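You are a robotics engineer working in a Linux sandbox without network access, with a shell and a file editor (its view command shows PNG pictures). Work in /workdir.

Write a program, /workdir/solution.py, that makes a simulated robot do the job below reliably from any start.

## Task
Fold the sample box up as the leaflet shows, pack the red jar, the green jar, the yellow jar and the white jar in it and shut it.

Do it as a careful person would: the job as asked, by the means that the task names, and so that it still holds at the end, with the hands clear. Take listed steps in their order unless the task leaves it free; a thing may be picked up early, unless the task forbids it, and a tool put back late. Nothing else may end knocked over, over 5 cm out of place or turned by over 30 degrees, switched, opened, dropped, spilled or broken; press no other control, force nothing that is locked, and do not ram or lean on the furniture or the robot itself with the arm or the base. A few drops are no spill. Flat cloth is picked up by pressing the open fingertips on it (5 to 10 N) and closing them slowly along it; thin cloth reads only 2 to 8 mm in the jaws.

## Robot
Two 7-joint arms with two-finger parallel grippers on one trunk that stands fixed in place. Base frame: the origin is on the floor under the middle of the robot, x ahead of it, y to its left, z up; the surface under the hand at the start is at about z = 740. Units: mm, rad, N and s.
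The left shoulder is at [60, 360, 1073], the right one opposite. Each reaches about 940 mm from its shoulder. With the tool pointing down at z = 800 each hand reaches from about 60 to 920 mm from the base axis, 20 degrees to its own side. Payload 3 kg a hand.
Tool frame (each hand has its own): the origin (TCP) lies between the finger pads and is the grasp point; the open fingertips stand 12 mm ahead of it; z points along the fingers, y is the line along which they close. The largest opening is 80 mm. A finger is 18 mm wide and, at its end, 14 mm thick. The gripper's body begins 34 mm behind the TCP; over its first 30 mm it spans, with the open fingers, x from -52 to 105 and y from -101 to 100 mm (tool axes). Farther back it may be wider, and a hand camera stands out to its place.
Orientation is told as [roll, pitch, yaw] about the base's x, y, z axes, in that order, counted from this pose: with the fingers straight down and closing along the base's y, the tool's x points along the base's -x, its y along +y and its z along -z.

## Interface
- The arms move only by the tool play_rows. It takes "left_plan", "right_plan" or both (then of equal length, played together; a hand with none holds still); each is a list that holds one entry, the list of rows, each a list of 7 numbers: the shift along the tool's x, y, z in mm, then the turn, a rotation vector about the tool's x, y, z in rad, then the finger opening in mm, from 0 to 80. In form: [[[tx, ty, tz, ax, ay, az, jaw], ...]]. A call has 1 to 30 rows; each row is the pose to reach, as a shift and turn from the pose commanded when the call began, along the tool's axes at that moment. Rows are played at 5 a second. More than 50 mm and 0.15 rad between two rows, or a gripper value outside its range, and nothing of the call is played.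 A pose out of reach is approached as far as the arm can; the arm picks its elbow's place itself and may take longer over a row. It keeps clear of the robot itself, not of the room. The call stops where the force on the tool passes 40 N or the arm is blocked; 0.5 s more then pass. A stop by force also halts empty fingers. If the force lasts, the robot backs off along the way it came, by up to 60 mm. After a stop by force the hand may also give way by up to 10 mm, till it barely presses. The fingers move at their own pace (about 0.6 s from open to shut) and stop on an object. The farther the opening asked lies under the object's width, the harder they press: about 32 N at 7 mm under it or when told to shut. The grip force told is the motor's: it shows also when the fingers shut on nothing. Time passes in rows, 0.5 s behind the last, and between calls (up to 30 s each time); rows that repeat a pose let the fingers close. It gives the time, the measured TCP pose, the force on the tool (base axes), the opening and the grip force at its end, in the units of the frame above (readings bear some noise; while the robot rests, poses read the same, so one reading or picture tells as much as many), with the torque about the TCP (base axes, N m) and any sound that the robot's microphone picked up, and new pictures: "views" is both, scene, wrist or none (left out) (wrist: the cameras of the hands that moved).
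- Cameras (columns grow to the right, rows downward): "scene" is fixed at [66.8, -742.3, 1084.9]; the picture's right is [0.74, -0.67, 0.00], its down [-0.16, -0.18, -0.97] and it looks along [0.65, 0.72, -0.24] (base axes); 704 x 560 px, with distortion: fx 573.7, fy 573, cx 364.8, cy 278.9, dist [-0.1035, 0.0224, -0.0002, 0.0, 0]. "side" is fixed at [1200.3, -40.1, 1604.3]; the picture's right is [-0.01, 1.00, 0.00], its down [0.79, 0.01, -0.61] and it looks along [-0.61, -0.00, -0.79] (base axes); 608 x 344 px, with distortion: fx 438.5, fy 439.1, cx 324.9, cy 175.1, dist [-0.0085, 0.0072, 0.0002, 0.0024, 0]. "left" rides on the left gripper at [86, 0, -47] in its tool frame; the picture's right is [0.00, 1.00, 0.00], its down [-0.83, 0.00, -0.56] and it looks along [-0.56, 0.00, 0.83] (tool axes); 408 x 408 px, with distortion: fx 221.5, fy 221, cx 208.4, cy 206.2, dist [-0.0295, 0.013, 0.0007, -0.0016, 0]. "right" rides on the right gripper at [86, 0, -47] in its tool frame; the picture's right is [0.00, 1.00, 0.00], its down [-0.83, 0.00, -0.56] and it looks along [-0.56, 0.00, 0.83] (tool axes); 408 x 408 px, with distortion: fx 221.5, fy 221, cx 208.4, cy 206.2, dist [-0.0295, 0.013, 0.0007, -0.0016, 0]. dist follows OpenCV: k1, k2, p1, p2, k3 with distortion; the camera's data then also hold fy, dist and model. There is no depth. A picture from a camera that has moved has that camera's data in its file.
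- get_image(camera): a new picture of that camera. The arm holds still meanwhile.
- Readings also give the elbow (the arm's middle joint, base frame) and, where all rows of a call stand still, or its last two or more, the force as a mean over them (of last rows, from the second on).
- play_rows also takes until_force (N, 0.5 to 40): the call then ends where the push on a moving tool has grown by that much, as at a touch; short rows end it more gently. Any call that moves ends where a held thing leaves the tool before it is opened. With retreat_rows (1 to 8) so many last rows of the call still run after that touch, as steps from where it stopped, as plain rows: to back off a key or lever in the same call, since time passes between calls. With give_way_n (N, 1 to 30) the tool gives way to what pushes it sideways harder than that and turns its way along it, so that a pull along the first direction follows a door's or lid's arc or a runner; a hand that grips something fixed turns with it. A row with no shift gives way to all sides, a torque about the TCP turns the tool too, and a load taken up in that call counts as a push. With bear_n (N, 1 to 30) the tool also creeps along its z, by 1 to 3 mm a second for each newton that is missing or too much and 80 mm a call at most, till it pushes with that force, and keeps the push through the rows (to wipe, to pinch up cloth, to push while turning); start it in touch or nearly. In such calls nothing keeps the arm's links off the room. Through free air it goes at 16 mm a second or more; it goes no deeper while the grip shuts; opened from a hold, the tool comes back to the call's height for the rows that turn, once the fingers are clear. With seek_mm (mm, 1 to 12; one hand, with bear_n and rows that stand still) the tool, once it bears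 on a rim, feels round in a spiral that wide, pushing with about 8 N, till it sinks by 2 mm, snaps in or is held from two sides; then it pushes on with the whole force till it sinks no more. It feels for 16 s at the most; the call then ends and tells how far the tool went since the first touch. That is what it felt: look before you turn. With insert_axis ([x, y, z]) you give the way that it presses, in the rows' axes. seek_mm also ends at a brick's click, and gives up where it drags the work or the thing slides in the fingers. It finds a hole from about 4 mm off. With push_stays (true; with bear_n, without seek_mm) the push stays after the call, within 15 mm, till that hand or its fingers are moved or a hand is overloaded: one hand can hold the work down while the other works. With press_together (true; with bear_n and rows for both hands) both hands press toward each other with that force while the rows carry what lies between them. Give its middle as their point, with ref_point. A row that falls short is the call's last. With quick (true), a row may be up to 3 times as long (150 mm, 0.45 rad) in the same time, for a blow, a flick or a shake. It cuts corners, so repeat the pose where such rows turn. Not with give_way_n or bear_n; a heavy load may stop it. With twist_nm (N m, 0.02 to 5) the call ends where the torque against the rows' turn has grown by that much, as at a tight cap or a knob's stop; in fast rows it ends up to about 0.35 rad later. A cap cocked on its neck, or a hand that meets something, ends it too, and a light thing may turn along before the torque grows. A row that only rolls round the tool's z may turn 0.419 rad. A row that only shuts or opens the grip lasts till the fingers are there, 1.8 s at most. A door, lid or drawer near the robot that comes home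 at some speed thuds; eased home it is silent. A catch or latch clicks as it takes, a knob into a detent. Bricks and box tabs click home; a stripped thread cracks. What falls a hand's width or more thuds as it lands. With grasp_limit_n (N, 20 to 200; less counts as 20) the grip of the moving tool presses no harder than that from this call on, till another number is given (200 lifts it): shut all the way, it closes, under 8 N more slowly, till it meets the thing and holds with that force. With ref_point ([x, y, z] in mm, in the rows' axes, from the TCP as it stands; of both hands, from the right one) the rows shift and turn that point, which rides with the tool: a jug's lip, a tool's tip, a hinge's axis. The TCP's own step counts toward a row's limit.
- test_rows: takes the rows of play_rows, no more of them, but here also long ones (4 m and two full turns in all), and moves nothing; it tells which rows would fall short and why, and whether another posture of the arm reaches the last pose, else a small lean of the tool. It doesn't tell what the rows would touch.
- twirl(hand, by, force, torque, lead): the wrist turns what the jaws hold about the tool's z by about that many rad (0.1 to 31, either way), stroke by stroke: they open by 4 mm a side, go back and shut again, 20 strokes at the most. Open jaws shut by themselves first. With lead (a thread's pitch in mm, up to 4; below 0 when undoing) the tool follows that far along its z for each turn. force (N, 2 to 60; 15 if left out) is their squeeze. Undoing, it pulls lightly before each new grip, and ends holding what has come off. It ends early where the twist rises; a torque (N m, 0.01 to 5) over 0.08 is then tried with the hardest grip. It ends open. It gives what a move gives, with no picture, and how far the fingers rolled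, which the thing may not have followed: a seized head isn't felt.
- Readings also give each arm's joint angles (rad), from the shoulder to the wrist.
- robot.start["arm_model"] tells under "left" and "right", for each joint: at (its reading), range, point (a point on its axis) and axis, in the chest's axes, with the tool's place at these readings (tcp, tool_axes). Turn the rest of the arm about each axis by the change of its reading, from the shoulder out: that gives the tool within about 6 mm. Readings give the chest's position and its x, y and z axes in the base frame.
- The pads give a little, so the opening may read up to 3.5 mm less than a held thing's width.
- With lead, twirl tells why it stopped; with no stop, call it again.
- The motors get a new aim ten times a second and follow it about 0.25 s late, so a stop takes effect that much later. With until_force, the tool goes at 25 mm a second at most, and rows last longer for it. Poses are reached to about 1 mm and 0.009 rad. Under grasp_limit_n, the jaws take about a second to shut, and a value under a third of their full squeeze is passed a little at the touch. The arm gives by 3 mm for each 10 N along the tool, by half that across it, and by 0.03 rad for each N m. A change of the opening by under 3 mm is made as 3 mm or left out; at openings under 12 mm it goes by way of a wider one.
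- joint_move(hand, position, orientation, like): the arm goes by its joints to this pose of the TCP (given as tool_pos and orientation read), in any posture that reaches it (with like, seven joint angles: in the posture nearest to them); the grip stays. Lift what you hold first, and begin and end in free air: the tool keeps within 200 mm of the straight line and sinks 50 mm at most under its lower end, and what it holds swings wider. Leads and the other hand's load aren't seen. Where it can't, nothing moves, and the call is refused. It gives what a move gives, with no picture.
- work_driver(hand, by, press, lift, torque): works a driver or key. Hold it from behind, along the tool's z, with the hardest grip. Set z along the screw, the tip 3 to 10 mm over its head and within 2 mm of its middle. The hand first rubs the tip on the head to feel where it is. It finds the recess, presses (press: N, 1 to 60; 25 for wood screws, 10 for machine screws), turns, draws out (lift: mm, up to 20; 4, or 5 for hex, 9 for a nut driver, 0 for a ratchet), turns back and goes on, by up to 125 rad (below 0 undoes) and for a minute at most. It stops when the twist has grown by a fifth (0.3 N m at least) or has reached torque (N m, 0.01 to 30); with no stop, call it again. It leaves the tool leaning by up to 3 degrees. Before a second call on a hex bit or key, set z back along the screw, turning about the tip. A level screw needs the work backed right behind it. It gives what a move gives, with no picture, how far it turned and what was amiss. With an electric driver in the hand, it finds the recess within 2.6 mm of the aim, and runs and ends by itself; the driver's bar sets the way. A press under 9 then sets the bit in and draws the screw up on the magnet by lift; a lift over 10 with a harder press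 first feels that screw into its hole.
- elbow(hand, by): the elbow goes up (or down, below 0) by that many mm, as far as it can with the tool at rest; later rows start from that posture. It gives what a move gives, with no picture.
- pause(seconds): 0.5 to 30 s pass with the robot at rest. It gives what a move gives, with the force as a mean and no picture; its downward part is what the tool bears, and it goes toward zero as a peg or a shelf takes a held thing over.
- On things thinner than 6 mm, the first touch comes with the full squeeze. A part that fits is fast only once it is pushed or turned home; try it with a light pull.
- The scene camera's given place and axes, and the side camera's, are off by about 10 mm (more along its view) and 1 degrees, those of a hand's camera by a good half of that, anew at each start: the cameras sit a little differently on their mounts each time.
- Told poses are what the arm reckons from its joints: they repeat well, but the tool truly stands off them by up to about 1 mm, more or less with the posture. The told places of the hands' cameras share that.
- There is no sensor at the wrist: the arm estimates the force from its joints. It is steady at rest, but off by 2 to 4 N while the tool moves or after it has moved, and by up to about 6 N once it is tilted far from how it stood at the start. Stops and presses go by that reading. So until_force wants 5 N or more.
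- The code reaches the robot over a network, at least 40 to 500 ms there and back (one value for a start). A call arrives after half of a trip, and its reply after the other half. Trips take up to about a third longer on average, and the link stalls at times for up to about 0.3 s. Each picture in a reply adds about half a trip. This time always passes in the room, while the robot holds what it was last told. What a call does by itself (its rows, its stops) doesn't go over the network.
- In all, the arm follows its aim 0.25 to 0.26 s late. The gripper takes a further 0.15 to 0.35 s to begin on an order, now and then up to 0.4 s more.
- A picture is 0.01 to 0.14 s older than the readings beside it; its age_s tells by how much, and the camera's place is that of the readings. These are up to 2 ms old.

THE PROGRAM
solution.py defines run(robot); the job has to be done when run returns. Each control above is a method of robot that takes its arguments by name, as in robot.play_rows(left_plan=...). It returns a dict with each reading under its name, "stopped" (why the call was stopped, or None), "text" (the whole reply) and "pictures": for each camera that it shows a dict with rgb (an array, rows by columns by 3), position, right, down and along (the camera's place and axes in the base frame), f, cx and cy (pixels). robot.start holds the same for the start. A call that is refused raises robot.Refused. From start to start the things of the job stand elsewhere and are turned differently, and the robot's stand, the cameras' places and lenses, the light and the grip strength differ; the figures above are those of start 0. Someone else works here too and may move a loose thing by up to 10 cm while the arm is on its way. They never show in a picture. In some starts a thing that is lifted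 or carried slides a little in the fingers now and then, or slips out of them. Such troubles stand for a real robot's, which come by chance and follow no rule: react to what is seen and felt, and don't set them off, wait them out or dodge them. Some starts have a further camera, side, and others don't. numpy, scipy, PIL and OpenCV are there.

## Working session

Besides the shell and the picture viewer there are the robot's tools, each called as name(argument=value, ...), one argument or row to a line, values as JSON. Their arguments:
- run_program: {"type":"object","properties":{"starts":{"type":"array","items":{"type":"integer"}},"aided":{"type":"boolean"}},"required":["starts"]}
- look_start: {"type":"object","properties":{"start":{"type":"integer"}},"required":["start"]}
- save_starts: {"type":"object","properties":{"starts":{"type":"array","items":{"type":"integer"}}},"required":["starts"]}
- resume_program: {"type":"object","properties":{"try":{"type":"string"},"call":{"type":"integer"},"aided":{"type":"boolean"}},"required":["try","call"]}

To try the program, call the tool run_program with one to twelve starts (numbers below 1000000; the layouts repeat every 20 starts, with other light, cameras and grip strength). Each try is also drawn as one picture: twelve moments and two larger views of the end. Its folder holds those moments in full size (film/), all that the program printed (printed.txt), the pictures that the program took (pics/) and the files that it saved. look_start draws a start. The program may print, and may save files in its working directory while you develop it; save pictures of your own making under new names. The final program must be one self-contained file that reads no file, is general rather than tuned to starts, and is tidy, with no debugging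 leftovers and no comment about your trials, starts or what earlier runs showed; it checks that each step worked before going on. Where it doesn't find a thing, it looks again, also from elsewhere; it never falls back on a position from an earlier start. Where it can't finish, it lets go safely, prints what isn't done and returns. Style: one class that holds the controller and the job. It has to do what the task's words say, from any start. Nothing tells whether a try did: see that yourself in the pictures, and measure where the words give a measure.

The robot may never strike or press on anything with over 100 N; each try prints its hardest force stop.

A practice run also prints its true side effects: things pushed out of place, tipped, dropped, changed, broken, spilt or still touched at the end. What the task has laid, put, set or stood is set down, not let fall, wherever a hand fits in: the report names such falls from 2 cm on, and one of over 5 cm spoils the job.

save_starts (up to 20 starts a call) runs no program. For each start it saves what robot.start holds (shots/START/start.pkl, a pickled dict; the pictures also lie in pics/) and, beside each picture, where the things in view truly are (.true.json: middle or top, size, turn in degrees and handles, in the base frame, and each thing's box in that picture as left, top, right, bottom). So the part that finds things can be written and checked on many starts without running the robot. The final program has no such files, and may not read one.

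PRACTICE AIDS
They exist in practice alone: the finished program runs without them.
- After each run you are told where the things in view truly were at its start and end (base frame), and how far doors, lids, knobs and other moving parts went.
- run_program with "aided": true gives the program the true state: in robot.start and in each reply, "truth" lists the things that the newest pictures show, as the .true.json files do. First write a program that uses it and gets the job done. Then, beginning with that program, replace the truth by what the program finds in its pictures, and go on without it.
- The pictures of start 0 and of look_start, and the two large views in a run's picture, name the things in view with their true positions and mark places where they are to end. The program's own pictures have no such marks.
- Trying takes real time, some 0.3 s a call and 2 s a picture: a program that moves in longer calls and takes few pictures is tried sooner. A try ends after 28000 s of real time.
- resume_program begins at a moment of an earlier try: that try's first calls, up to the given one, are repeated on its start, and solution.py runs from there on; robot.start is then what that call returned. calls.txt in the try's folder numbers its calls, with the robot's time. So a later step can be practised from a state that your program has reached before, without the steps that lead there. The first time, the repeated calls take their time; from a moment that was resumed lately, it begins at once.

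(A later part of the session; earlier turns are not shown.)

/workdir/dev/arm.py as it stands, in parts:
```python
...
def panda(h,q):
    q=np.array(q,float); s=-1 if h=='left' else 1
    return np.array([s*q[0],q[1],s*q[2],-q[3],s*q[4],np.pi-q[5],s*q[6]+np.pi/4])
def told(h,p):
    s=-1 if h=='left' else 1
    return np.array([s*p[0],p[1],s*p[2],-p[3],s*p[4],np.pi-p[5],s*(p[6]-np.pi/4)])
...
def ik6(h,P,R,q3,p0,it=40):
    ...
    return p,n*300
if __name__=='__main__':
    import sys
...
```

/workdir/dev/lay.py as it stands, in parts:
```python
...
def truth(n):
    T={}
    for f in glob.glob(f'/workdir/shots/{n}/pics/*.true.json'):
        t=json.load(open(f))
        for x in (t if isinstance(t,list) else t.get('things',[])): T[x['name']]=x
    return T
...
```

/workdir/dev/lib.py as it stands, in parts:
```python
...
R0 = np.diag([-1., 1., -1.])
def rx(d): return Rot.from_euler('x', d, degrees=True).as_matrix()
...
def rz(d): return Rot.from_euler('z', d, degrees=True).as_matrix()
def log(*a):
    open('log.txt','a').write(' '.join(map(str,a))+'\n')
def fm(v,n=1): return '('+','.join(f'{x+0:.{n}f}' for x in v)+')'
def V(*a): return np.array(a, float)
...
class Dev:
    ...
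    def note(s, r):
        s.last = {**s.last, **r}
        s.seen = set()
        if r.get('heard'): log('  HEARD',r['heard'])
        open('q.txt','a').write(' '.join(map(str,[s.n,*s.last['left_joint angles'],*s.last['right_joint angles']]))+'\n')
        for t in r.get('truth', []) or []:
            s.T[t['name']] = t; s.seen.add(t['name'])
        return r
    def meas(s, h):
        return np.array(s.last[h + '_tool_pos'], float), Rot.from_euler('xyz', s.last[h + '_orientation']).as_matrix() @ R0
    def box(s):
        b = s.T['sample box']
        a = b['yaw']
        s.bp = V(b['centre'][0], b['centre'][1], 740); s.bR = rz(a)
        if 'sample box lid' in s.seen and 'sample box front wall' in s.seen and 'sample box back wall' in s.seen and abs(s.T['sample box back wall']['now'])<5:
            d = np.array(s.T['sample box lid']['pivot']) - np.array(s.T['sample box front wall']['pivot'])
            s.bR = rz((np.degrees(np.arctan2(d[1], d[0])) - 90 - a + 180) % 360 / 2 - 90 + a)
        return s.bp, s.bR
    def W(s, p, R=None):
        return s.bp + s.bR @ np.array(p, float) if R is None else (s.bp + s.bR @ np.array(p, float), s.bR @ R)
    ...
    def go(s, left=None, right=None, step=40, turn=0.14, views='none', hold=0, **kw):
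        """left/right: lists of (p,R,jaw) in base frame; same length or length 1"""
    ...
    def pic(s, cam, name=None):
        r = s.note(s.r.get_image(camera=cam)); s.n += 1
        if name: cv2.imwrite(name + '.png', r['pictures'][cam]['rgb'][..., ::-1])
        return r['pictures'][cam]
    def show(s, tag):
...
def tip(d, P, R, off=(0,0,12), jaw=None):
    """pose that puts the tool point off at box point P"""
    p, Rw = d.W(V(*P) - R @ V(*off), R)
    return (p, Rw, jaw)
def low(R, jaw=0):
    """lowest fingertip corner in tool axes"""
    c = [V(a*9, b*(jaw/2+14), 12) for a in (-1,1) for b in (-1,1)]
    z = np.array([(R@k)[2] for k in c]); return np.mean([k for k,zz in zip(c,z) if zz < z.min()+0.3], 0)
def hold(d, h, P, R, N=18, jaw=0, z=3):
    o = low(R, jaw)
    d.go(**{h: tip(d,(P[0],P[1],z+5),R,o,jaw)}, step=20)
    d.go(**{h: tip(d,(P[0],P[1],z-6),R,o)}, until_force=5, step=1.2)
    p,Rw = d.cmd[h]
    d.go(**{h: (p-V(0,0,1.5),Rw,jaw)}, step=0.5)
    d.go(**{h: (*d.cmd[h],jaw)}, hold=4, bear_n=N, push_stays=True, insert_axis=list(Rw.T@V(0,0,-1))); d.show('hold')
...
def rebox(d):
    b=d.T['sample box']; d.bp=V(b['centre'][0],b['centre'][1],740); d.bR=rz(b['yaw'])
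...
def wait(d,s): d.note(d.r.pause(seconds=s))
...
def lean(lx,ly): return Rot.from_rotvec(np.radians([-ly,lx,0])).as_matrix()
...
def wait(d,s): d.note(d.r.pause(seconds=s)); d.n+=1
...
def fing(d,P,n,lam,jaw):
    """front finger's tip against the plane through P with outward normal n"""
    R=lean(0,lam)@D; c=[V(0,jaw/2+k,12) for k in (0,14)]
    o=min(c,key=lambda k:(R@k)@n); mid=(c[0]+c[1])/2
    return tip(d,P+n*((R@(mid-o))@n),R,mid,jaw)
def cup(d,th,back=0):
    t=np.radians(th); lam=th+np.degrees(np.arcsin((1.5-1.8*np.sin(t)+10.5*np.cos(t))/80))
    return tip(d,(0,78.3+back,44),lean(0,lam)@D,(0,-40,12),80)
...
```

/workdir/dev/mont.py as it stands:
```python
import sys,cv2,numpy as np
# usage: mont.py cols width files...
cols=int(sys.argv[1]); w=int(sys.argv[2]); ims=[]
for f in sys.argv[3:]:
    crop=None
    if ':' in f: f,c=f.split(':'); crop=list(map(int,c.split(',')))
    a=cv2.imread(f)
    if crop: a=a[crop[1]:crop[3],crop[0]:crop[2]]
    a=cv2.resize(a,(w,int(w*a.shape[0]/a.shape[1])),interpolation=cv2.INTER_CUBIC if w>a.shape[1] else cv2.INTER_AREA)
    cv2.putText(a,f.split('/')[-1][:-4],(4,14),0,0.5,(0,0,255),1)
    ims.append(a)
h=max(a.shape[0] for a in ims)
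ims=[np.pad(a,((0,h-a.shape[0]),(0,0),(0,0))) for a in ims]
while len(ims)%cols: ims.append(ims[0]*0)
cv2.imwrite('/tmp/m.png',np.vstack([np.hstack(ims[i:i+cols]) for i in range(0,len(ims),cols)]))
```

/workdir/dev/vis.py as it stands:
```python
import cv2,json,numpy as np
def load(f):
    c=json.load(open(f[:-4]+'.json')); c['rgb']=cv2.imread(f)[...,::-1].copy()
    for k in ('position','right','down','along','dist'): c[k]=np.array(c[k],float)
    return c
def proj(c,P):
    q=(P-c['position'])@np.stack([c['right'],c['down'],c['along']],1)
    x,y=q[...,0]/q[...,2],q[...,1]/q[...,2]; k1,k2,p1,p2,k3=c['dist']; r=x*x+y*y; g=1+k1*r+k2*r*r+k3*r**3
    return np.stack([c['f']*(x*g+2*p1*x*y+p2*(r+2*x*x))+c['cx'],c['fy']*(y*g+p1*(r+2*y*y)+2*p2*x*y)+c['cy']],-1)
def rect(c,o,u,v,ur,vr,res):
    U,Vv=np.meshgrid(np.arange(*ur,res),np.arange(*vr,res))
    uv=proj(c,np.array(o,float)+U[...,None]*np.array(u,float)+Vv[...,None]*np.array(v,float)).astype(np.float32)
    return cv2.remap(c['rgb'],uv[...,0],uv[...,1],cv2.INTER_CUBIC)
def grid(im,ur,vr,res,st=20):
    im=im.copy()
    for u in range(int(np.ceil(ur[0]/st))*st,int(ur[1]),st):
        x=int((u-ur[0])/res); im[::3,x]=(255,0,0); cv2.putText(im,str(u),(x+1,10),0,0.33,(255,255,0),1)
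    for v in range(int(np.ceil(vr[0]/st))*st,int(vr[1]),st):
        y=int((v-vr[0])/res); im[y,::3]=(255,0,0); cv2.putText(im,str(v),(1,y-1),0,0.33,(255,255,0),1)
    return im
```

```bash
cd /workdir; grep get_image runs/036_start2/calls.txt | tail -10 | tr '\n' ';'; python3 - <<'E'
s=open('/workdir/dev/arm.py').read()
a=s.index('DH='); b=s.index('SPH='); c=s.index('def ik6'); e=s.index('if __name__')
open('/workdir/dev/lib.py','a').write(s[a:b]+s[c:e])
E
cat >> dev/lib.py <<'E'
def solve(h,p,R):
    w=p-R[:,2]*207; az=np.arctan2(w[1]-(360 if h=='left' else -360),w[0]-60); best=None
    for q5 in (0,-1.4,1.4):
        for q7 in (-1.5,0.8,2.4):
            q,e=ik6(h,p,R,0,[az,0.4,0,-2.2,q5,2.3,q7],it=25)
            c=e*10+abs(q[4])+abs(q[0]-az)+0.3*abs(q[6]-0.8)
            if best is None or c<best[0]: best=(c,q,e)
            if e<0.1 and abs(q[4])<2.2 and abs(q[0]-az)<0.8: return q,e
    return best[1:]
def posture(d,h,pose):
    p,R,j=pose; q,e=solve(h,p,R)
    r=d.note(d.r.joint_move(hand=h,position=list(map(float,p)),orientation=list(map(float,Rot.from_matrix(R@R0.T).as_euler('xyz'))),like=list(map(float,told(h,q))))); d.n+=1
    d.cmd[h]=(p,R); log('posture',h,fm(q,2),f'{e:.1f}',fm(panda(h,r[h+'_joint angles']),2),fm(d.meas(h)[0]-p),r['stopped'])
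    if j is not None: d.go(**{h:(p,R,j)})
RH=lean(0,-70)@rz(90)@D
def pinchlift(d,f0,A=64):
    B=V(0,76.5,1.5)
    posture(d,'left',tip(d,(0,-70,130),RH,low(RH,70),70))
    hold(d,'left',(0,-70),RH,N=18,jaw=70,z=56)
    def ps(a,up=0,jaw=None):
        l=min(11,0.4*a); R=rx(a+l+f0-90)@D
        return tip(d,B+rx(a)@V(0,53,0)+rx(a+l)@V(0,143,0)+rx(a+l+f0)@V(0,22,0)-R[:,2]*up,R,jaw=jaw)
    posture(d,'right',ps(0,90,40)); d.go(right=ps(0,0,40),step=20); d.go(right=ps(0,0,0),hold=3); d.show('pinch')
    d.go(right=[ps(a) for a in range(4,A+1,4)],step=20); d.pic('side'); d.show('lift')
    wait(d,5)
    def pr(a,up=0,jaw=None):
        R=rx(a+f0-90)@D
        return tip(d,B+rx(a)@V(0,196,0)+rx(a+f0)@V(0,22,0)-R[:,2]*up,R,jaw=jaw)
    d.go(right=[ps(A-8),ps(A-16),pr(A-14),pr(A-22),pr(A-30)],step=20); d.go(right=pr(A-30,0,50),hold=2); d.go(right=pr(A-30,50,50)); d.pic('side'); d.show('released')
def lidup(d):
    B=V(0,76.5,1.5); H=V(0,76.5,54.5)
    p0=lambda a,r=180,lam=48,j=0: fing(d,B+rx(a)@V(0,r,-1.5),-rx(a)@Z,lam,j)
    p,R=d.cmd['right']; d.go(right=[(p+d.bR@V(0,80,0),R,0),p0(30,250),p0(22,215),p0(22)]); d.pic('side'); d.show('behind')
    d.go(right=[p0(a,np.interp(a,[40,90],[180,172]),np.interp(a,[50,90],[48,55]),np.interp(a,[50,90],[0,80])) for a in np.linspace(26,90,13)],step=15); d.pic('side'); d.show('a90')
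    d.go(right=[fing(d,H+rx(180-t)@V(0,np.interp(t,[55,90],[86,119]),-1.5),-rx(180-t)@Z,np.interp(t,[55,90],[61,55]),80) for t in (90,84,78,72,66,60)],step=15); d.pic('side'); d.show('t60')
    for T in ((55,50,45),(40,36,32)):
        r=d.go(right=[cup(d,t) for t in T],step=5,until_force=12); d.pic('side'); d.show(f't{T[-1]}')
def tuckpose(d,th,psi,rc=26,jaw=70):
    K=V(0,76.5,54.5)+rx(180-th)@V(0,143,0); e=rx(180+psi)@V(0,1,0); n=-rx(180+psi)@Z
    c=np.array([RH@V(a,0,0) for a in(-9,9)])
    return tip(d,K+e*rc+n*(1.5-(c@n).min()),RH,jaw=jaw)
def tuck(d):
    p,R=d.meas('left'); d.cmd['left']=(p,R); d.go(left=[(p+d.bR@V(0,-5,12),R,None),(p+d.bR@V(0,-45,20),R,None)],step=10); d.cmd['left']=d.meas('left')
    d.go(right=[cup(d,t) for t in (28,24)],step=5); d.pic('side'); d.pic('left'); d.show('t24')
    p,R,j=tuckpose(d,24,36); d.go(left=[(p+d.bR@V(0,-25,0),R,j),(p,R,j)],step=10)
    for P in ((42,48,54,60,66),(72,78,82,86)):
        d.go(left=[tuckpose(d,24,a) for a in P],step=5); d.pic('side'); d.show(f'psi{P[-1]}')
    d.pic('left')
    T=(22,20,18,16.5,15.5)
    d.go(left=[tuckpose(d,t,np.interp(t,[15.5,24],[88,86])) for t in T],right=[cup(d,t) for t in T],step=3); d.pic('side'); d.show('in')
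    p,R=d.cmd['left']; d.go(left=[(p+d.bR@V(0,-12,2),R,None),(p+d.bR@V(0,-60,30),R,None)],step=6); d.pic('side'); d.pic('left'); d.show('L off')
    for T in ((12,8,5),(2,0,-1)):
        r=d.go(right=[cup(d,t) for t in T],step=2,until_force=20); d.pic('side'); d.show(f't{T[-1]}')
    wait(d,5)
    p,R=d.cmd['right']; d.go(right=[(p+d.bR@V(0,3,3),R,None),(p+d.bR@V(0,10,60),R,None)],step=4); d.pic('side'); d.show('R off')
    wait(d,20); d.pic('side'); d.pic('left'); d.show('later')
E
cat > dev/e23.py <<'E'
def run(robot):
    d = Dev(robot); d.pic('side'); d.box(); rebox(d); d.jaw.update(left=47,right=0)
    pinchlift(d,70); lidup(d); tuck(d)
E
cat dev/lib.py dev/e23.py > solution.py
cat > dev/LL <<'E'
#!/bin/bash
/workdir/dev/L | sed 's/Ls=8[89] //; s/Rs=[89][09] //; s/Lfe=9. //; s/Rfe=9. //; s/fw=90 //; s/Lbe=[89]. //; s/Rbe=[89]. //; s/top=[89][089] //; s/in=[89][019] //; s/ R (.*) F/ R F/; s/: the force on the tool changed.*//; s/ y-1[78][09] t0//; s/stopped: stopped in row/stop/'
E
```

```text
270 488.8 s get_image;307 567.4 s get_image;318 585.9 s get_image;323 596.1 s get_image;325 598.6 s get_image;327 602.9 s get_image;329 605.4 s get_image;331 607.3 s get_image;333 609.1 s get_image;335 610.4 s get_image;
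```

resume_program(
  try="036_start2",
  call=307,
  aided=true,
)

```text
start 2: the program ran to its end; ended at 662 s after 53 calls; force stops 0; side effects: none; picture: runs/037_start2/film.png
truly, at the start (base frame, mm): sample box middle [470.0, -57.0, 741.0], turned 180.0 degrees; red jar middle [502.0, 350.0, 755.0], turned -162.0 degrees; sample box inside top [470.0, -58.0, 743.0], turned 180.0 degrees; green jar middle [417.0, 248.0, 755.0], turned 177.0 degrees; yellow jar middle [497.0, 210.0, 755.0], turned -104.0 degrees; white jar middle [342.0, 332.0, 755.0], turned 156.0 degrees; box leaflet middle [766.0, -203.0, 873.0], turned -100.0 degrees; sample box left side middle [583.0, -57.0, 741.0], turned to -0.0 degrees (shut 90.0, open 0.0); sample box left front ear middle [584.0, 45.0, 741.0], turned to -0.0 degrees (shut 90.0, open 0.0); sample box left back ear middle [582.0, -160.0, 741.0], turned to 0.0 degrees (shut 90.0, open 0.0); sample box front wall middle [471.0, 47.0, 741.0], turned to -0.0 degrees (shut 90.0, open 0.0); sample box back wall middle [469.0, -160.0, 741.0], turned to -0.0 degrees (shut 90.0, open 0.0); sample box wall top middle [471.0, 76.0, 741.0], turned to -0.0 degrees (shut 90.0, open 0.0); sample box inner wall middle [471.0, 106.0, 741.0], turned to -0.0 degrees (shut 90.0, open 0.0); sample box left lid wing middle [571.0, -262.0, 741.0], turned to 0.0 degrees (shut 90.0, open 0.0); sample box lid middle [469.0, -258.0, 741.0], turned to 0.0 degrees (shut 90.0, open 0.0)
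truly, at the end (base frame, mm): sample box middle [433.0, -66.0, 741.0], turned -167.0 degrees; red jar middle [468.0, -87.0, 758.0], turned -151.0 degrees; sample box inside top [433.0, -67.0, 743.0], turned -167.0 degrees; green jar middle [458.0, -39.0, 758.0], turned -170.0 degrees; yellow jar middle [409.0, -99.0, 758.0], turned -92.0 degrees; white jar middle [399.0, -53.0, 758.0], turned 169.0 degrees; sample box wall top middle [417.0, 6.0, 795.0], turned to 83.9 degrees (shut 90.0, open 0.0); sample box left front ear middle [473.0, 18.0, 769.0], turned to 89.9 degrees (shut 90.0, open 0.0); sample box front wall middle [416.0, 9.0, 768.0], turned to 89.5 degrees (shut 90.0, open 0.0); sample box inner wall middle [418.0, 2.0, 769.0], turned to 95.3 degrees (shut 90.0, open 0.0); sample box left back ear middle [506.0, -127.0, 769.0], turned to 84.8 degrees (shut 90.0, open 0.0); sample box right back ear middle [393.0, -151.0, 769.0], turned to 86.7 degrees (shut 90.0, open 0.0); sample box back wall middle [456.0, -167.0, 742.0], turned to 0.0 degrees (shut 90.0, open 0.0); sample box left side middle [518.0, -47.0, 768.0], turned to 88.8 degrees (shut 90.0, open 0.0); sample box right side middle [348.0, -85.0, 768.0], turned to 88.9 degrees (shut 90.0, open 0.0); sample box lid middle [477.0, -262.0, 742.0], turned to -0.0 degrees (shut 90.0, open 0.0)
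truly, parts that move: sample box left side turns from 90 (shut) to 0 (open) degrees: -0 at the start, -0 to 88.9 on the way, 88.8 at the end; sample box left front ear turns from 90 (shut) to 0 (open) degrees: -0 at the start, -0 to 89.9 on the way, 89.9 at the end; sample box left back ear turns from 90 (shut) to 0 (open) degrees: 0 at the start, 0 to 85 on the way, 84.8 at the end; sample box front wall turns from 90 (shut) to 0 (open) degrees: -0 at the start, -0 to 89.6 on the way, 89.5 at the end; sample box back wall turns from 90 (shut) to 0 (open) degrees: -0 at the start, -0.1 to 0.2 on the way, 0 at the end; sample box wall top turns from 90 (shut) to 0 (open) degrees: -0 at the start, -0 to 83.9 on the way, 83.9 at the end; sample box inner wall turns from 90 (shut) to 0 (open) degrees: -0 at the start, -0 to 95.3 on the way, 95.3 at the end; sample box left lid wing turns from 90 (shut) to 0 (open) degrees: 0 at the start, 0 to 153.5 on the way, 91.1 at the end
```

```bash
cd /workdir; dev/LL | cut -c1-200; tail -1 runs/037*/calls.txt;  python3 dev/mont.py 4 400 $(ls runs/037_start2/pics/*side.png | tail -8 | sed 's/$/:150,80,390,260/') $(ls runs/037_start2/pics/*left.png | tail -4)
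```

```text
/workdir/runs/037_start2
  HEARD click, click
posture left (-0.54,0.35,0.00,-2.36,-1.92,2.11,0.35) 0.0 (-0.55,0.35,0.01,-2.35,-1.91,2.11,0.34) (0.8,0.1,-0.3) None
[7] hold: box (27,-34,1) y-167 t0 | top=84 Rw=90 flap=70 | L (-0.7,-77.8,60.3) F(7,-1,16) w70
posture right (-0.21,0.06,0.00,-2.63,0.62,2.53,0.04) 0.0 (-0.24,0.06,0.03,-2.63,0.62,2.52,0.04) (-0.2,-0.1,0.2) None
  SHORT right [ 0.4 -4.9  8.2] []
[11] pinch: box (27,-35,1) y-167 t0 | top=84 Rw=90 flap=36 | L (-1.0,-77.9,60.3) F(6,0,19) w70 R F(-1,5,7)
[13] lift: box (27,-35,1) y-167 t0 | top=84 Lw=91 Rw=90 | L (-1.2,-77.8,60.3) F(5,1,19) w70
[18] released: box (27,-35,1) y-167 t0 | top=84 Rw=90 flap=55 | L (-1.2,-77.9,60.3) F(3,1,18) w70
[20] behind: box (27,-35,1) y-167 t0 | top=84 Rw=90 flap=55 | L (-1.3,-77.8,60.2) F(4,1,19) w70 R F(2,-2,-1)
[22] a90: box (27,-35,1) y-167 t0 | top=84 Lw=91 Rw=90 | L (-1.3,-77.8,60.3) F(4,1,19) w70 R F(1,-3,1) w80
[24] t60: box (27,-35,1) y-167 t0 | top=84 Lw=91 Rw=90 | L (-1.3,-77.8,60.3) F(4,1,19) w70 R F(2,-3,1) w80
[26] t45: box (27,-35,1) y-167 t0 | top=84 Lw=91 Rw=90 | L (-1.3,-77.8,60.3) F(4,2,19) w70 R F(1,-2,0) w80
[28] t32: box (27,-35,1) y-167 t0 | top=84 Lw=91 Rw=90 | L (-1.3,-77.7,60.3) F(4,1,18) w70 R F(1,-2,0) w80
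[32] t24: box (27,-35,1) y-167 t0 | top=84 in=95 Lw=91 | L (-0.4,-123.2,73.9) F(2,2,-2) w70 R F(2,-1,0) w80
[35] psi66: box (27,-35,1) y-167 t0 | top=84 in=95 Lw=91 | L (0.2,-77.2,93.7) F(3,1,-2) w70 R F(2,-1,-0) w80
[37] psi86: box (27,-35,1) y-167 t0 | top=84 in=95 Lw=91 | L (0.1,-71.0,90.2) F(2,2,-1) w70 R F(2,-1,-0) w80
[40] in: box (27,-35,1) y-167 t0 | top=84 in=95 Lw=91 | L (-0.7,-77.7,70.3) F(2,1,-1) w70 R F(2,-1,1) w80
[43] L off: box (27,-35,1) y-167 t0 | top=84 in=95 | L (0.5,-137.5,101.2) F(4,1,-2) w70 R F(2,-0,1) w80
[45] t5: box (27,-35,1) y-167 t0 | top=84 in=95 | L (0.5,-137.3,101.1) F(4,0,-0) w70 R F(3,-1,1) w80
[47] t-1: box (27,-35,1) y-167 t0 | top=84 in=95 | L (0.4,-137.3,101.1) F(4,1,-0) w70 R F(1,-1,1) w80
[50] R off: box (27,-35,1) y-167 t0 | top=84 in=95 | L (0.4,-137.3,101.1) F(4,0,-1) w70 R F(2,-1,-0) w80
[53] later: box (27,-35,1) y-167 t0 | top=84 in=95 | L (0.4,-137.3,101.1) F(3,1,-0) w70 R F(2,-1,-0) w80
360 661.8 s get_image
```

View /tmp/m.png

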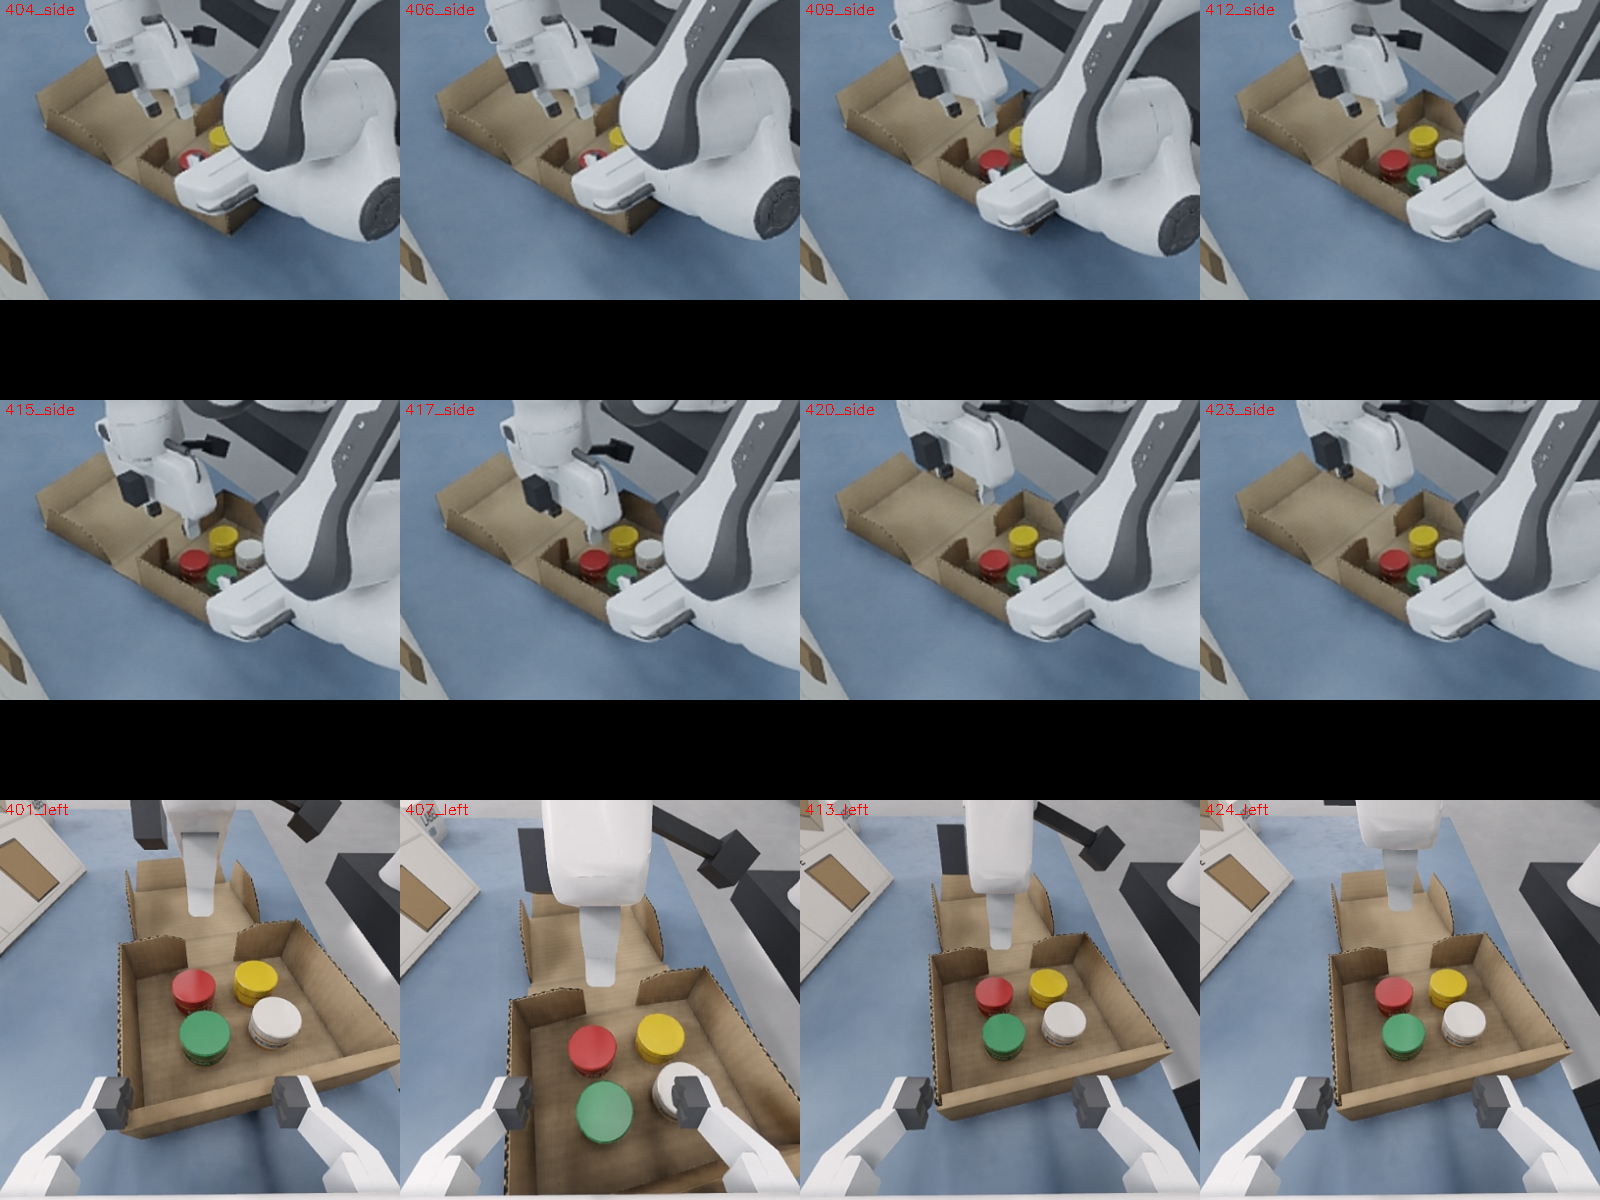

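```bash
cd /workdir; python3 - <<'E'
s=open('/workdir/dev/lib.py').read()
s=s.replace("    posture(d,'left',tip(d,(0,-70,130),RH,low(RH,70),70))\n","    p,R=d.cmd['left']; d.go(left=(d.W((0,-150,270)),R,None))\n    posture(d,'left',tip(d,(0,-150,260),RH,low(RH,70),70)); d.go(left=tip(d,(0,-70,100),RH,low(RH,70),70))\n")
open('/workdir/dev/lib.py','w').write(s)
E
cat dev/lib.py dev/e23.py > solution.py
```

```text
(no output)
```

resume_program(
  try="036_start2",
  call=307,
  aided=true,
)

```text
start 2: the program ran to its end; ended at 665 s after 55 calls; force stops 0; side effects: none; picture: runs/038_start2/film.png
truly, at the start (base frame, mm): sample box middle [470.0, -57.0, 741.0], turned 180.0 degrees; red jar middle [502.0, 350.0, 755.0], turned -162.0 degrees; sample box inside top [470.0, -58.0, 743.0], turned 180.0 degrees; green jar middle [417.0, 248.0, 755.0], turned 177.0 degrees; yellow jar middle [497.0, 210.0, 755.0], turned -104.0 degrees; white jar middle [342.0, 332.0, 755.0], turned 156.0 degrees; box leaflet middle [766.0, -203.0, 873.0], turned -100.0 degrees; sample box left side middle [583.0, -57.0, 741.0], turned to -0.0 degrees (shut 90.0, open 0.0); sample box left front ear middle [584.0, 45.0, 741.0], turned to -0.0 degrees (shut 90.0, open 0.0); sample box left back ear middle [582.0, -160.0, 741.0], turned to 0.0 degrees (shut 90.0, open 0.0); sample box front wall middle [471.0, 47.0, 741.0], turned to -0.0 degrees (shut 90.0, open 0.0); sample box back wall middle [469.0, -160.0, 741.0], turned to -0.0 degrees (shut 90.0, open 0.0); sample box wall top middle [471.0, 76.0, 741.0], turned to -0.0 degrees (shut 90.0, open 0.0); sample box inner wall middle [471.0, 106.0, 741.0], turned to -0.0 degrees (shut 90.0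, open 0.0); sample box left lid wing middle [571.0, -262.0, 741.0], turned to 0.0 degrees (shut 90.0, open 0.0); sample box lid middle [469.0, -258.0, 741.0], turned to 0.0 degrees (shut 90.0, open 0.0)
truly, at the end (base frame, mm): sample box wall top middle [460.0, -25.0, 794.0], turned to 94.7 degrees (shut 90.0, open 0.0); sample box lid middle [459.0, -106.0, 792.0], turned to 94.0 degrees (shut 90.0, open 0.0); sample box front wall middle [460.0, -22.0, 768.0], turned to 89.5 degrees (shut 90.0, open 0.0); sample box back wall middle [459.0, -177.0, 768.0], turned to 87.7 degrees (shut 90.0, open 0.0); sample box inner wall middle [460.0, -29.0, 768.0], turned to 84.5 degrees (shut 90.0, open 0.0); sample box lid flap middle [460.0, -34.0, 768.0], turned to 85.8 degrees (shut 90.0, open 0.0); sample box right back ear middle [402.0, -172.0, 768.0], turned to 89.5 degrees (shut 90.0, open 0.0); sample box right front ear middle [402.0, -26.0, 768.0], turned to 89.6 degrees (shut 90.0, open 0.0); sample box left lid wing middle [541.0, -104.0, 772.0], turned to 90.7 degrees (shut 90.0, open 0.0); sample box right lid wing middle [377.0, -103.0, 772.0], turned to 89.8 degrees (shut 90.0, open 0.0); sample box left side middle [546.0, -99.0, 768.0], turned to 89.8 degrees (shut 90.0, open 0.0); sample box right side middle [373.0, -99.0, 768.0], turned to 89.8 degrees (shut 90.0, open 0.0); box leaflet middle [796.0, -204.0, 873.0], turned -97.0 degrees
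truly, parts that move: sample box left side turns from 90 (shut) to 0 (open) degrees: -0 at the start, -0 to 89.8 on the way, 89.8 at the end; sample box left front ear turns from 90 (shut) to 0 (open) degrees: -0 at the start, -0 to 90.6 on the way, 89.6 at the end; sample box left back ear turns from 90 (shut) to 0 (open) degrees: 0 at the start, 0 to 90 on the way, 89.5 at the end; sample box front wall turns from 90 (shut) to 0 (open) degrees: -0 at the start, -0 to 90.5 on the way, 89.5 at the end; sample box back wall turns from 90 (shut) to 0 (open) degrees: -0 at the start, -0 to 90.5 on the way, 87.7 at the end; sample box wall top turns from 90 (shut) to 0 (open) degrees: -0 at the start, -0 to 94.7 on the way, 94.7 at the end; sample box inner wall turns from 90 (shut) to 0 (open) degrees: -0 at the start, -0 to 100 on the way, 84.5 at the end; sample box left lid wing turns from 90 (shut) to 0 (open) degrees: 0 at the start, 0 to 91.3 on the way, 90.7 at the end
```

```bash
cd /workdir; dev/LL | cut -c1-200; tail -1 runs/038*/calls.txt;  python3 dev/mont.py 4 400 $(ls runs/038_start2/pics/*left.png | tail -4)
```

```text
/workdir/runs/038_start2
posture left (-0.37,-0.07,0.00,-2.53,-1.63,2.07,0.06) 0.0 (-0.49,-0.06,0.13,-2.53,-1.62,2.07,0.06) (0.0,0.3,-0.3) None
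  stop 6 (left hand)
  HEARD click, click
[9] hold: box (0,0,1) | top=87 in=92 flap=70 | L (-0.8,-77.3,67.7) F(6,1,16) w71
posture right (-0.21,0.06,0.00,-2.63,0.62,2.53,0.04) 0.0 (-0.23,0.06,0.02,-2.63,0.61,2.53,0.04) (-0.1,-0.3,0.1) None
[13] pinch: box (-1,0,1) | Lw=91 Rw=90 flap=70 | L (-1.0,-77.0,67.2) F(7,1,18) w71 R F(2,-0,0) w2
[15] lift: box (-1,0,1) | Ls=90 top=93 in=86 lid=12 Lw=91 Rw=90 flap=70 | bw~64 L (-1.3,-77.0,66.9) F(5,3,16) w71
[20] released: box (-1,0,1) | Ls=90 top=93 in=86 Rw=90 flap=70 | bw~27 L (-1.5,-77.0,66.8) F(6,2,20) w71
[22] behind: box (-1,0,1) | Ls=90 top=94 in=85 Lw=91 Rw=90 flap=76 | bw~27 L (-1.5,-77.1,66.7) F(5,3,17) w71 R F(1,-2,1)
[24] a90: box (-1,0,1) | top=94 in=85 bw=84 lid=9 Lw=91 Rw=90 flap=70 | bw~84 L (-1.5,-76.8,66.6) F(3,2,18) w71 R F(2,-2,-0) w80
[26] t60: box (-1,0,1) | top=94 in=85 bw=90 lid=29 Rw=90 | bw~91 L (-1.5,-76.9,66.6) F(3,1,19) w71 R F(2,-2,2) w80
  stop 3 (right hand)
[28] t45: box (-1,0,2) | top=95 in=85 bw=90 lid=30 Rw=90 | bw~91 L (-1.5,-76.8,66.6) F(2,1,17) w71 R F(1,-0,1) w80
[30] t32: box (-1,0,1) | top=95 in=85 bw=90 lid=58 flap=70 | bw~91 L (-1.5,-76.8,66.5) F(2,2,17) w71 R F(2,1,1) w80
[34] t24: box (-0,-6,1) | top=95 in=84 bw=90 lid=64 flap=70 | bw~91 L (0.1,-122.7,79.5) F(3,1,-2) w70 R F(3,-0,2) w80
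[37] psi66: box (1,-5,1) | top=95 in=84 bw=86 lid=71 flap=92 | bw~86 L (-0.2,-78.8,93.9) F(1,-0,-2) w70 R F(3,-1,1) w80
[39] psi86: box (-0,-2,1) | top=95 in=84 bw=85 lid=72 flap=98 | bw~85 L (-0.9,-72.9,92.0) F(2,-2,-1) w70 R F(3,1,1) w80
[42] in: box (-0,-2,1) y180 t0 | top=95 in=84 bw=86 lid=79 flap=95 | bw~86 L (-0.6,-78.9,71.4) F(3,-1,-1) w70 R F(1,1,2) w80
[45] L off: box (1,-2,1) y180 t0 | top=95 in=84 bw=86 lid=79 Lw=91 Rw=90 flap=93 | bw~86 L (-0.0,-138.5,101.2) F(0,2,-2) w70 R F(2,-0,2) w80
[47] t5: box (1,-2,1) y180 t0 | top=95 in=84 bw=88 lid=88 Lw=91 Rw=90 flap=91 | bw~87 L (-0.0,-138.2,101.2) F(0,2,-2) w70 R F(2,1,1) w80
[49] t-1: box (1,-2,1) y180 t0 | Ls=90 top=95 in=84 bw=88 lid=94 Lw=91 Rw=90 | bw~87 L (-0.0,-138.3,101.2) F(1,2,-2) w70 R F(2,1,1) w80
[52] R off: box (1,-2,1) y180 t0 | top=95 in=84 bw=88 lid=94 flap=86 | bw~87 L (-0.0,-138.3,101.2) F(1,2,-2) w70 R F(2,-1,2) w80
[55] later: box (1,-2,1) y180 t0 | top=95 in=84 bw=88 lid=94 flap=86 | bw~87 L (-0.0,-138.2,101.2) F(1,2,-2) w70 R F(2,-1,2) w80
362 664.8 s get_image
```

View /tmp/m.png

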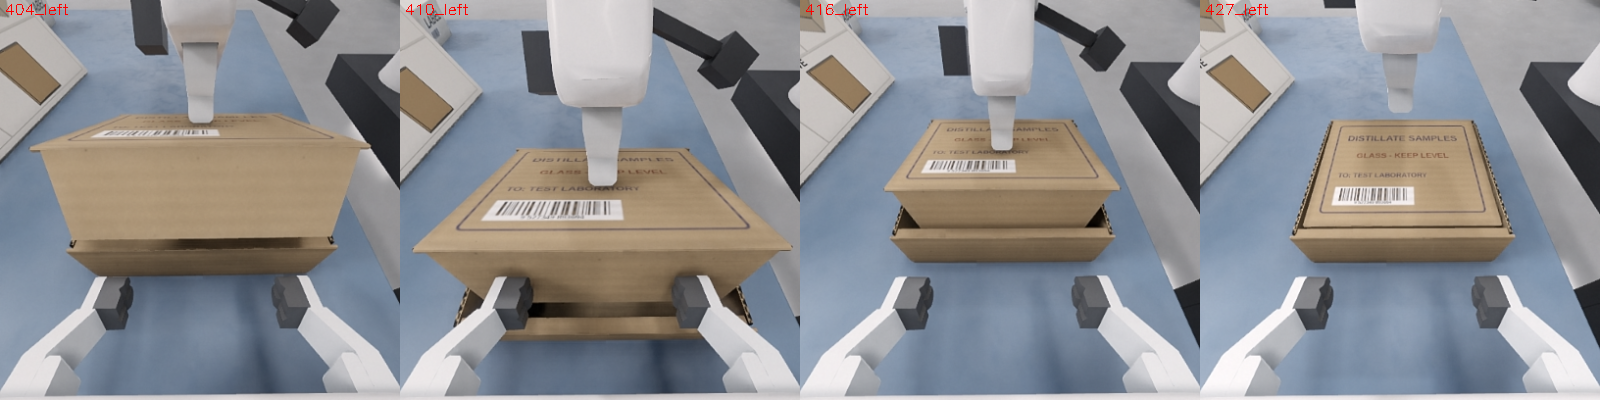

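```bash
cd /workdir; cat > /tmp/t.py <<'E'
import sys; sys.path.insert(0,'/workdir/dev')
from lay import *
import pickle
for n in range(20):
    T=truth(n); b=T['sample box']; l=T.get('box leaflet'); s=pickle.load(open(f'/workdir/shots/{n}/start.pkl','rb'))
    o=f"{n:2d} box {b['centre'][0]:.0f},{b['centre'][1]:.0f} y{b['yaw']%360:.0f} z{b['foot_top_z'][0]:.0f}"
    if l:
        a=np.radians(l['yaw']); R=np.array([[np.cos(a),-np.sin(a)],[np.sin(a),np.cos(a)]]); c=np.array([[1,-1],[-1,-1],[1,1],[-1,1]])*np.array(l['size'][:2])/2@R.T+l['centre'][:2]; c=c[np.argsort(c[:,0])[:2]]; c=c[np.argsort(c[:,1])]
        o+=f" leaf {c[0].round().astype(int)}-{c[1].round().astype(int)}"
    o+=' jars '+' '.join(f"{T[j+' jar']['centre'][0]:.0f},{T[j+' jar']['centre'][1]:.0f}" if j+' jar' in T else '?' for j in('red','green','yellow','white'))
    o+=f" L{np.round(s['left_tool_pos']).astype(int)} R{np.round(s['right_tool_pos']).astype(int)} "+str([k for k in T if not k.startswith(('sample box','box leaf')) and not k.endswith('jar')])
    print(o)
E
python3 /tmp/t.py; python3 dev/lay.py
```

```text
 0 box 608,-133 y202 z740 jars 810,186 599,134 646,255 767,67 L[ 569  325 1047] R[ 623 -208 1046] []
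 1 box 571,-194 y170 z740 jars 571,113 587,230 456,171 721,156 L[579 290 986] R[ 504 -210  982] []
 2 box 470,-57 y180 z740 leaf [ 634 -393]-[707  21] jars 502,350 417,248 497,210 342,332 L[ 453  507 1044] R[ 633  -45 1057] []
 3 box 497,-64 y164 z740 leaf [ 682 -310]-[755 104] jars 572,203 516,294 471,183 586,378 L[ 504  362 1033] R[ 691 -113 1037] []
 4 box 493,-123 y189 z740 jars 601,144 733,152 458,145 527,349 L[ 546  294 1010] R[ 502 -152 1039] []
 5 box 590,-44 y177 z740 jars 525,190 535,294 401,87 440,187 L[ 475  376 1000] R[480 -68 985] []
 6 box 576,-139 y209 z740 jars 685,312 659,214 526,192 666,142 L[460 241 991] R[ 559 -144 1058] []
 7 box 680,-231 y164 z740 jars 592,46 515,-65 525,123 697,46 L[ 504  203 1032] R[ 457 -299 1023] []
 8 box 532,-40 y149 z740 leaf [ 738 -282]-[731 138] jars 452,312 606,278 457,221 380,245 L[461 392 991] R[ 575 -138 1061] []
 9 box 494,-159 y163 z740 leaf [ 697 -472]-[733 -53] jars 475,135 584,96 411,55 690,82 L[491 204 972] R[ 534 -192 1071] []
10 box 579,-130 y193 z740 jars 633,221 644,160 662,300 518,234 L[ 496  226 1022] R[ 613 -154 1028] []
11 box 631,-44 y153 z740 jars 652,232 766,241 740,176 565,218 L[ 492  332 1006] R[ 544 -131  973] []
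12 box 456,-41 y207 z740 jars 440,215 477,291 627,243 506,169 L[ 468  361 1064] R[ 484  -37 1008] []
13 box 635,-113 y151 z740 jars 762,224 744,118 580,111 574,303 L[ 577  256 1077] R[ 629 -212 1030] []
14 box 560,-85 y211 z740 jars 680,245 580,147 476,247 558,260 L[ 459  390 1062] R[ 483  -47 1030] []
15 box 579,-238 y180 z740 leaf [ 754 -528]-[ 834 -115] jars 521,209 452,32 689,45 623,246 L[625 252 991] R[ 648 -241 1004] []
16 box 620,-8 y179 z740 leaf [ 794 -395]-[765  24] jars 430,247 505,216 624,235 727,222 L[ 554  420 1064] R[ 655 -162 1060] []
17 box 560,-90 y154 z740 jars 567,169 521,234 723,218 614,331 L[588 364 974] R[ 536 -158 1004] []
18 box 508,-195 y194 z740 leaf [ 719 -394]-[828  12] jars 603,18 465,111 397,77 544,174 L[647 170 975] R[ 641 -246 1006] []
19 box 477,-69 y188 z740 jars 452,228 672,105 520,205 558,311 L[ 536  354 1003] R[ 479  -75 1052] []
```

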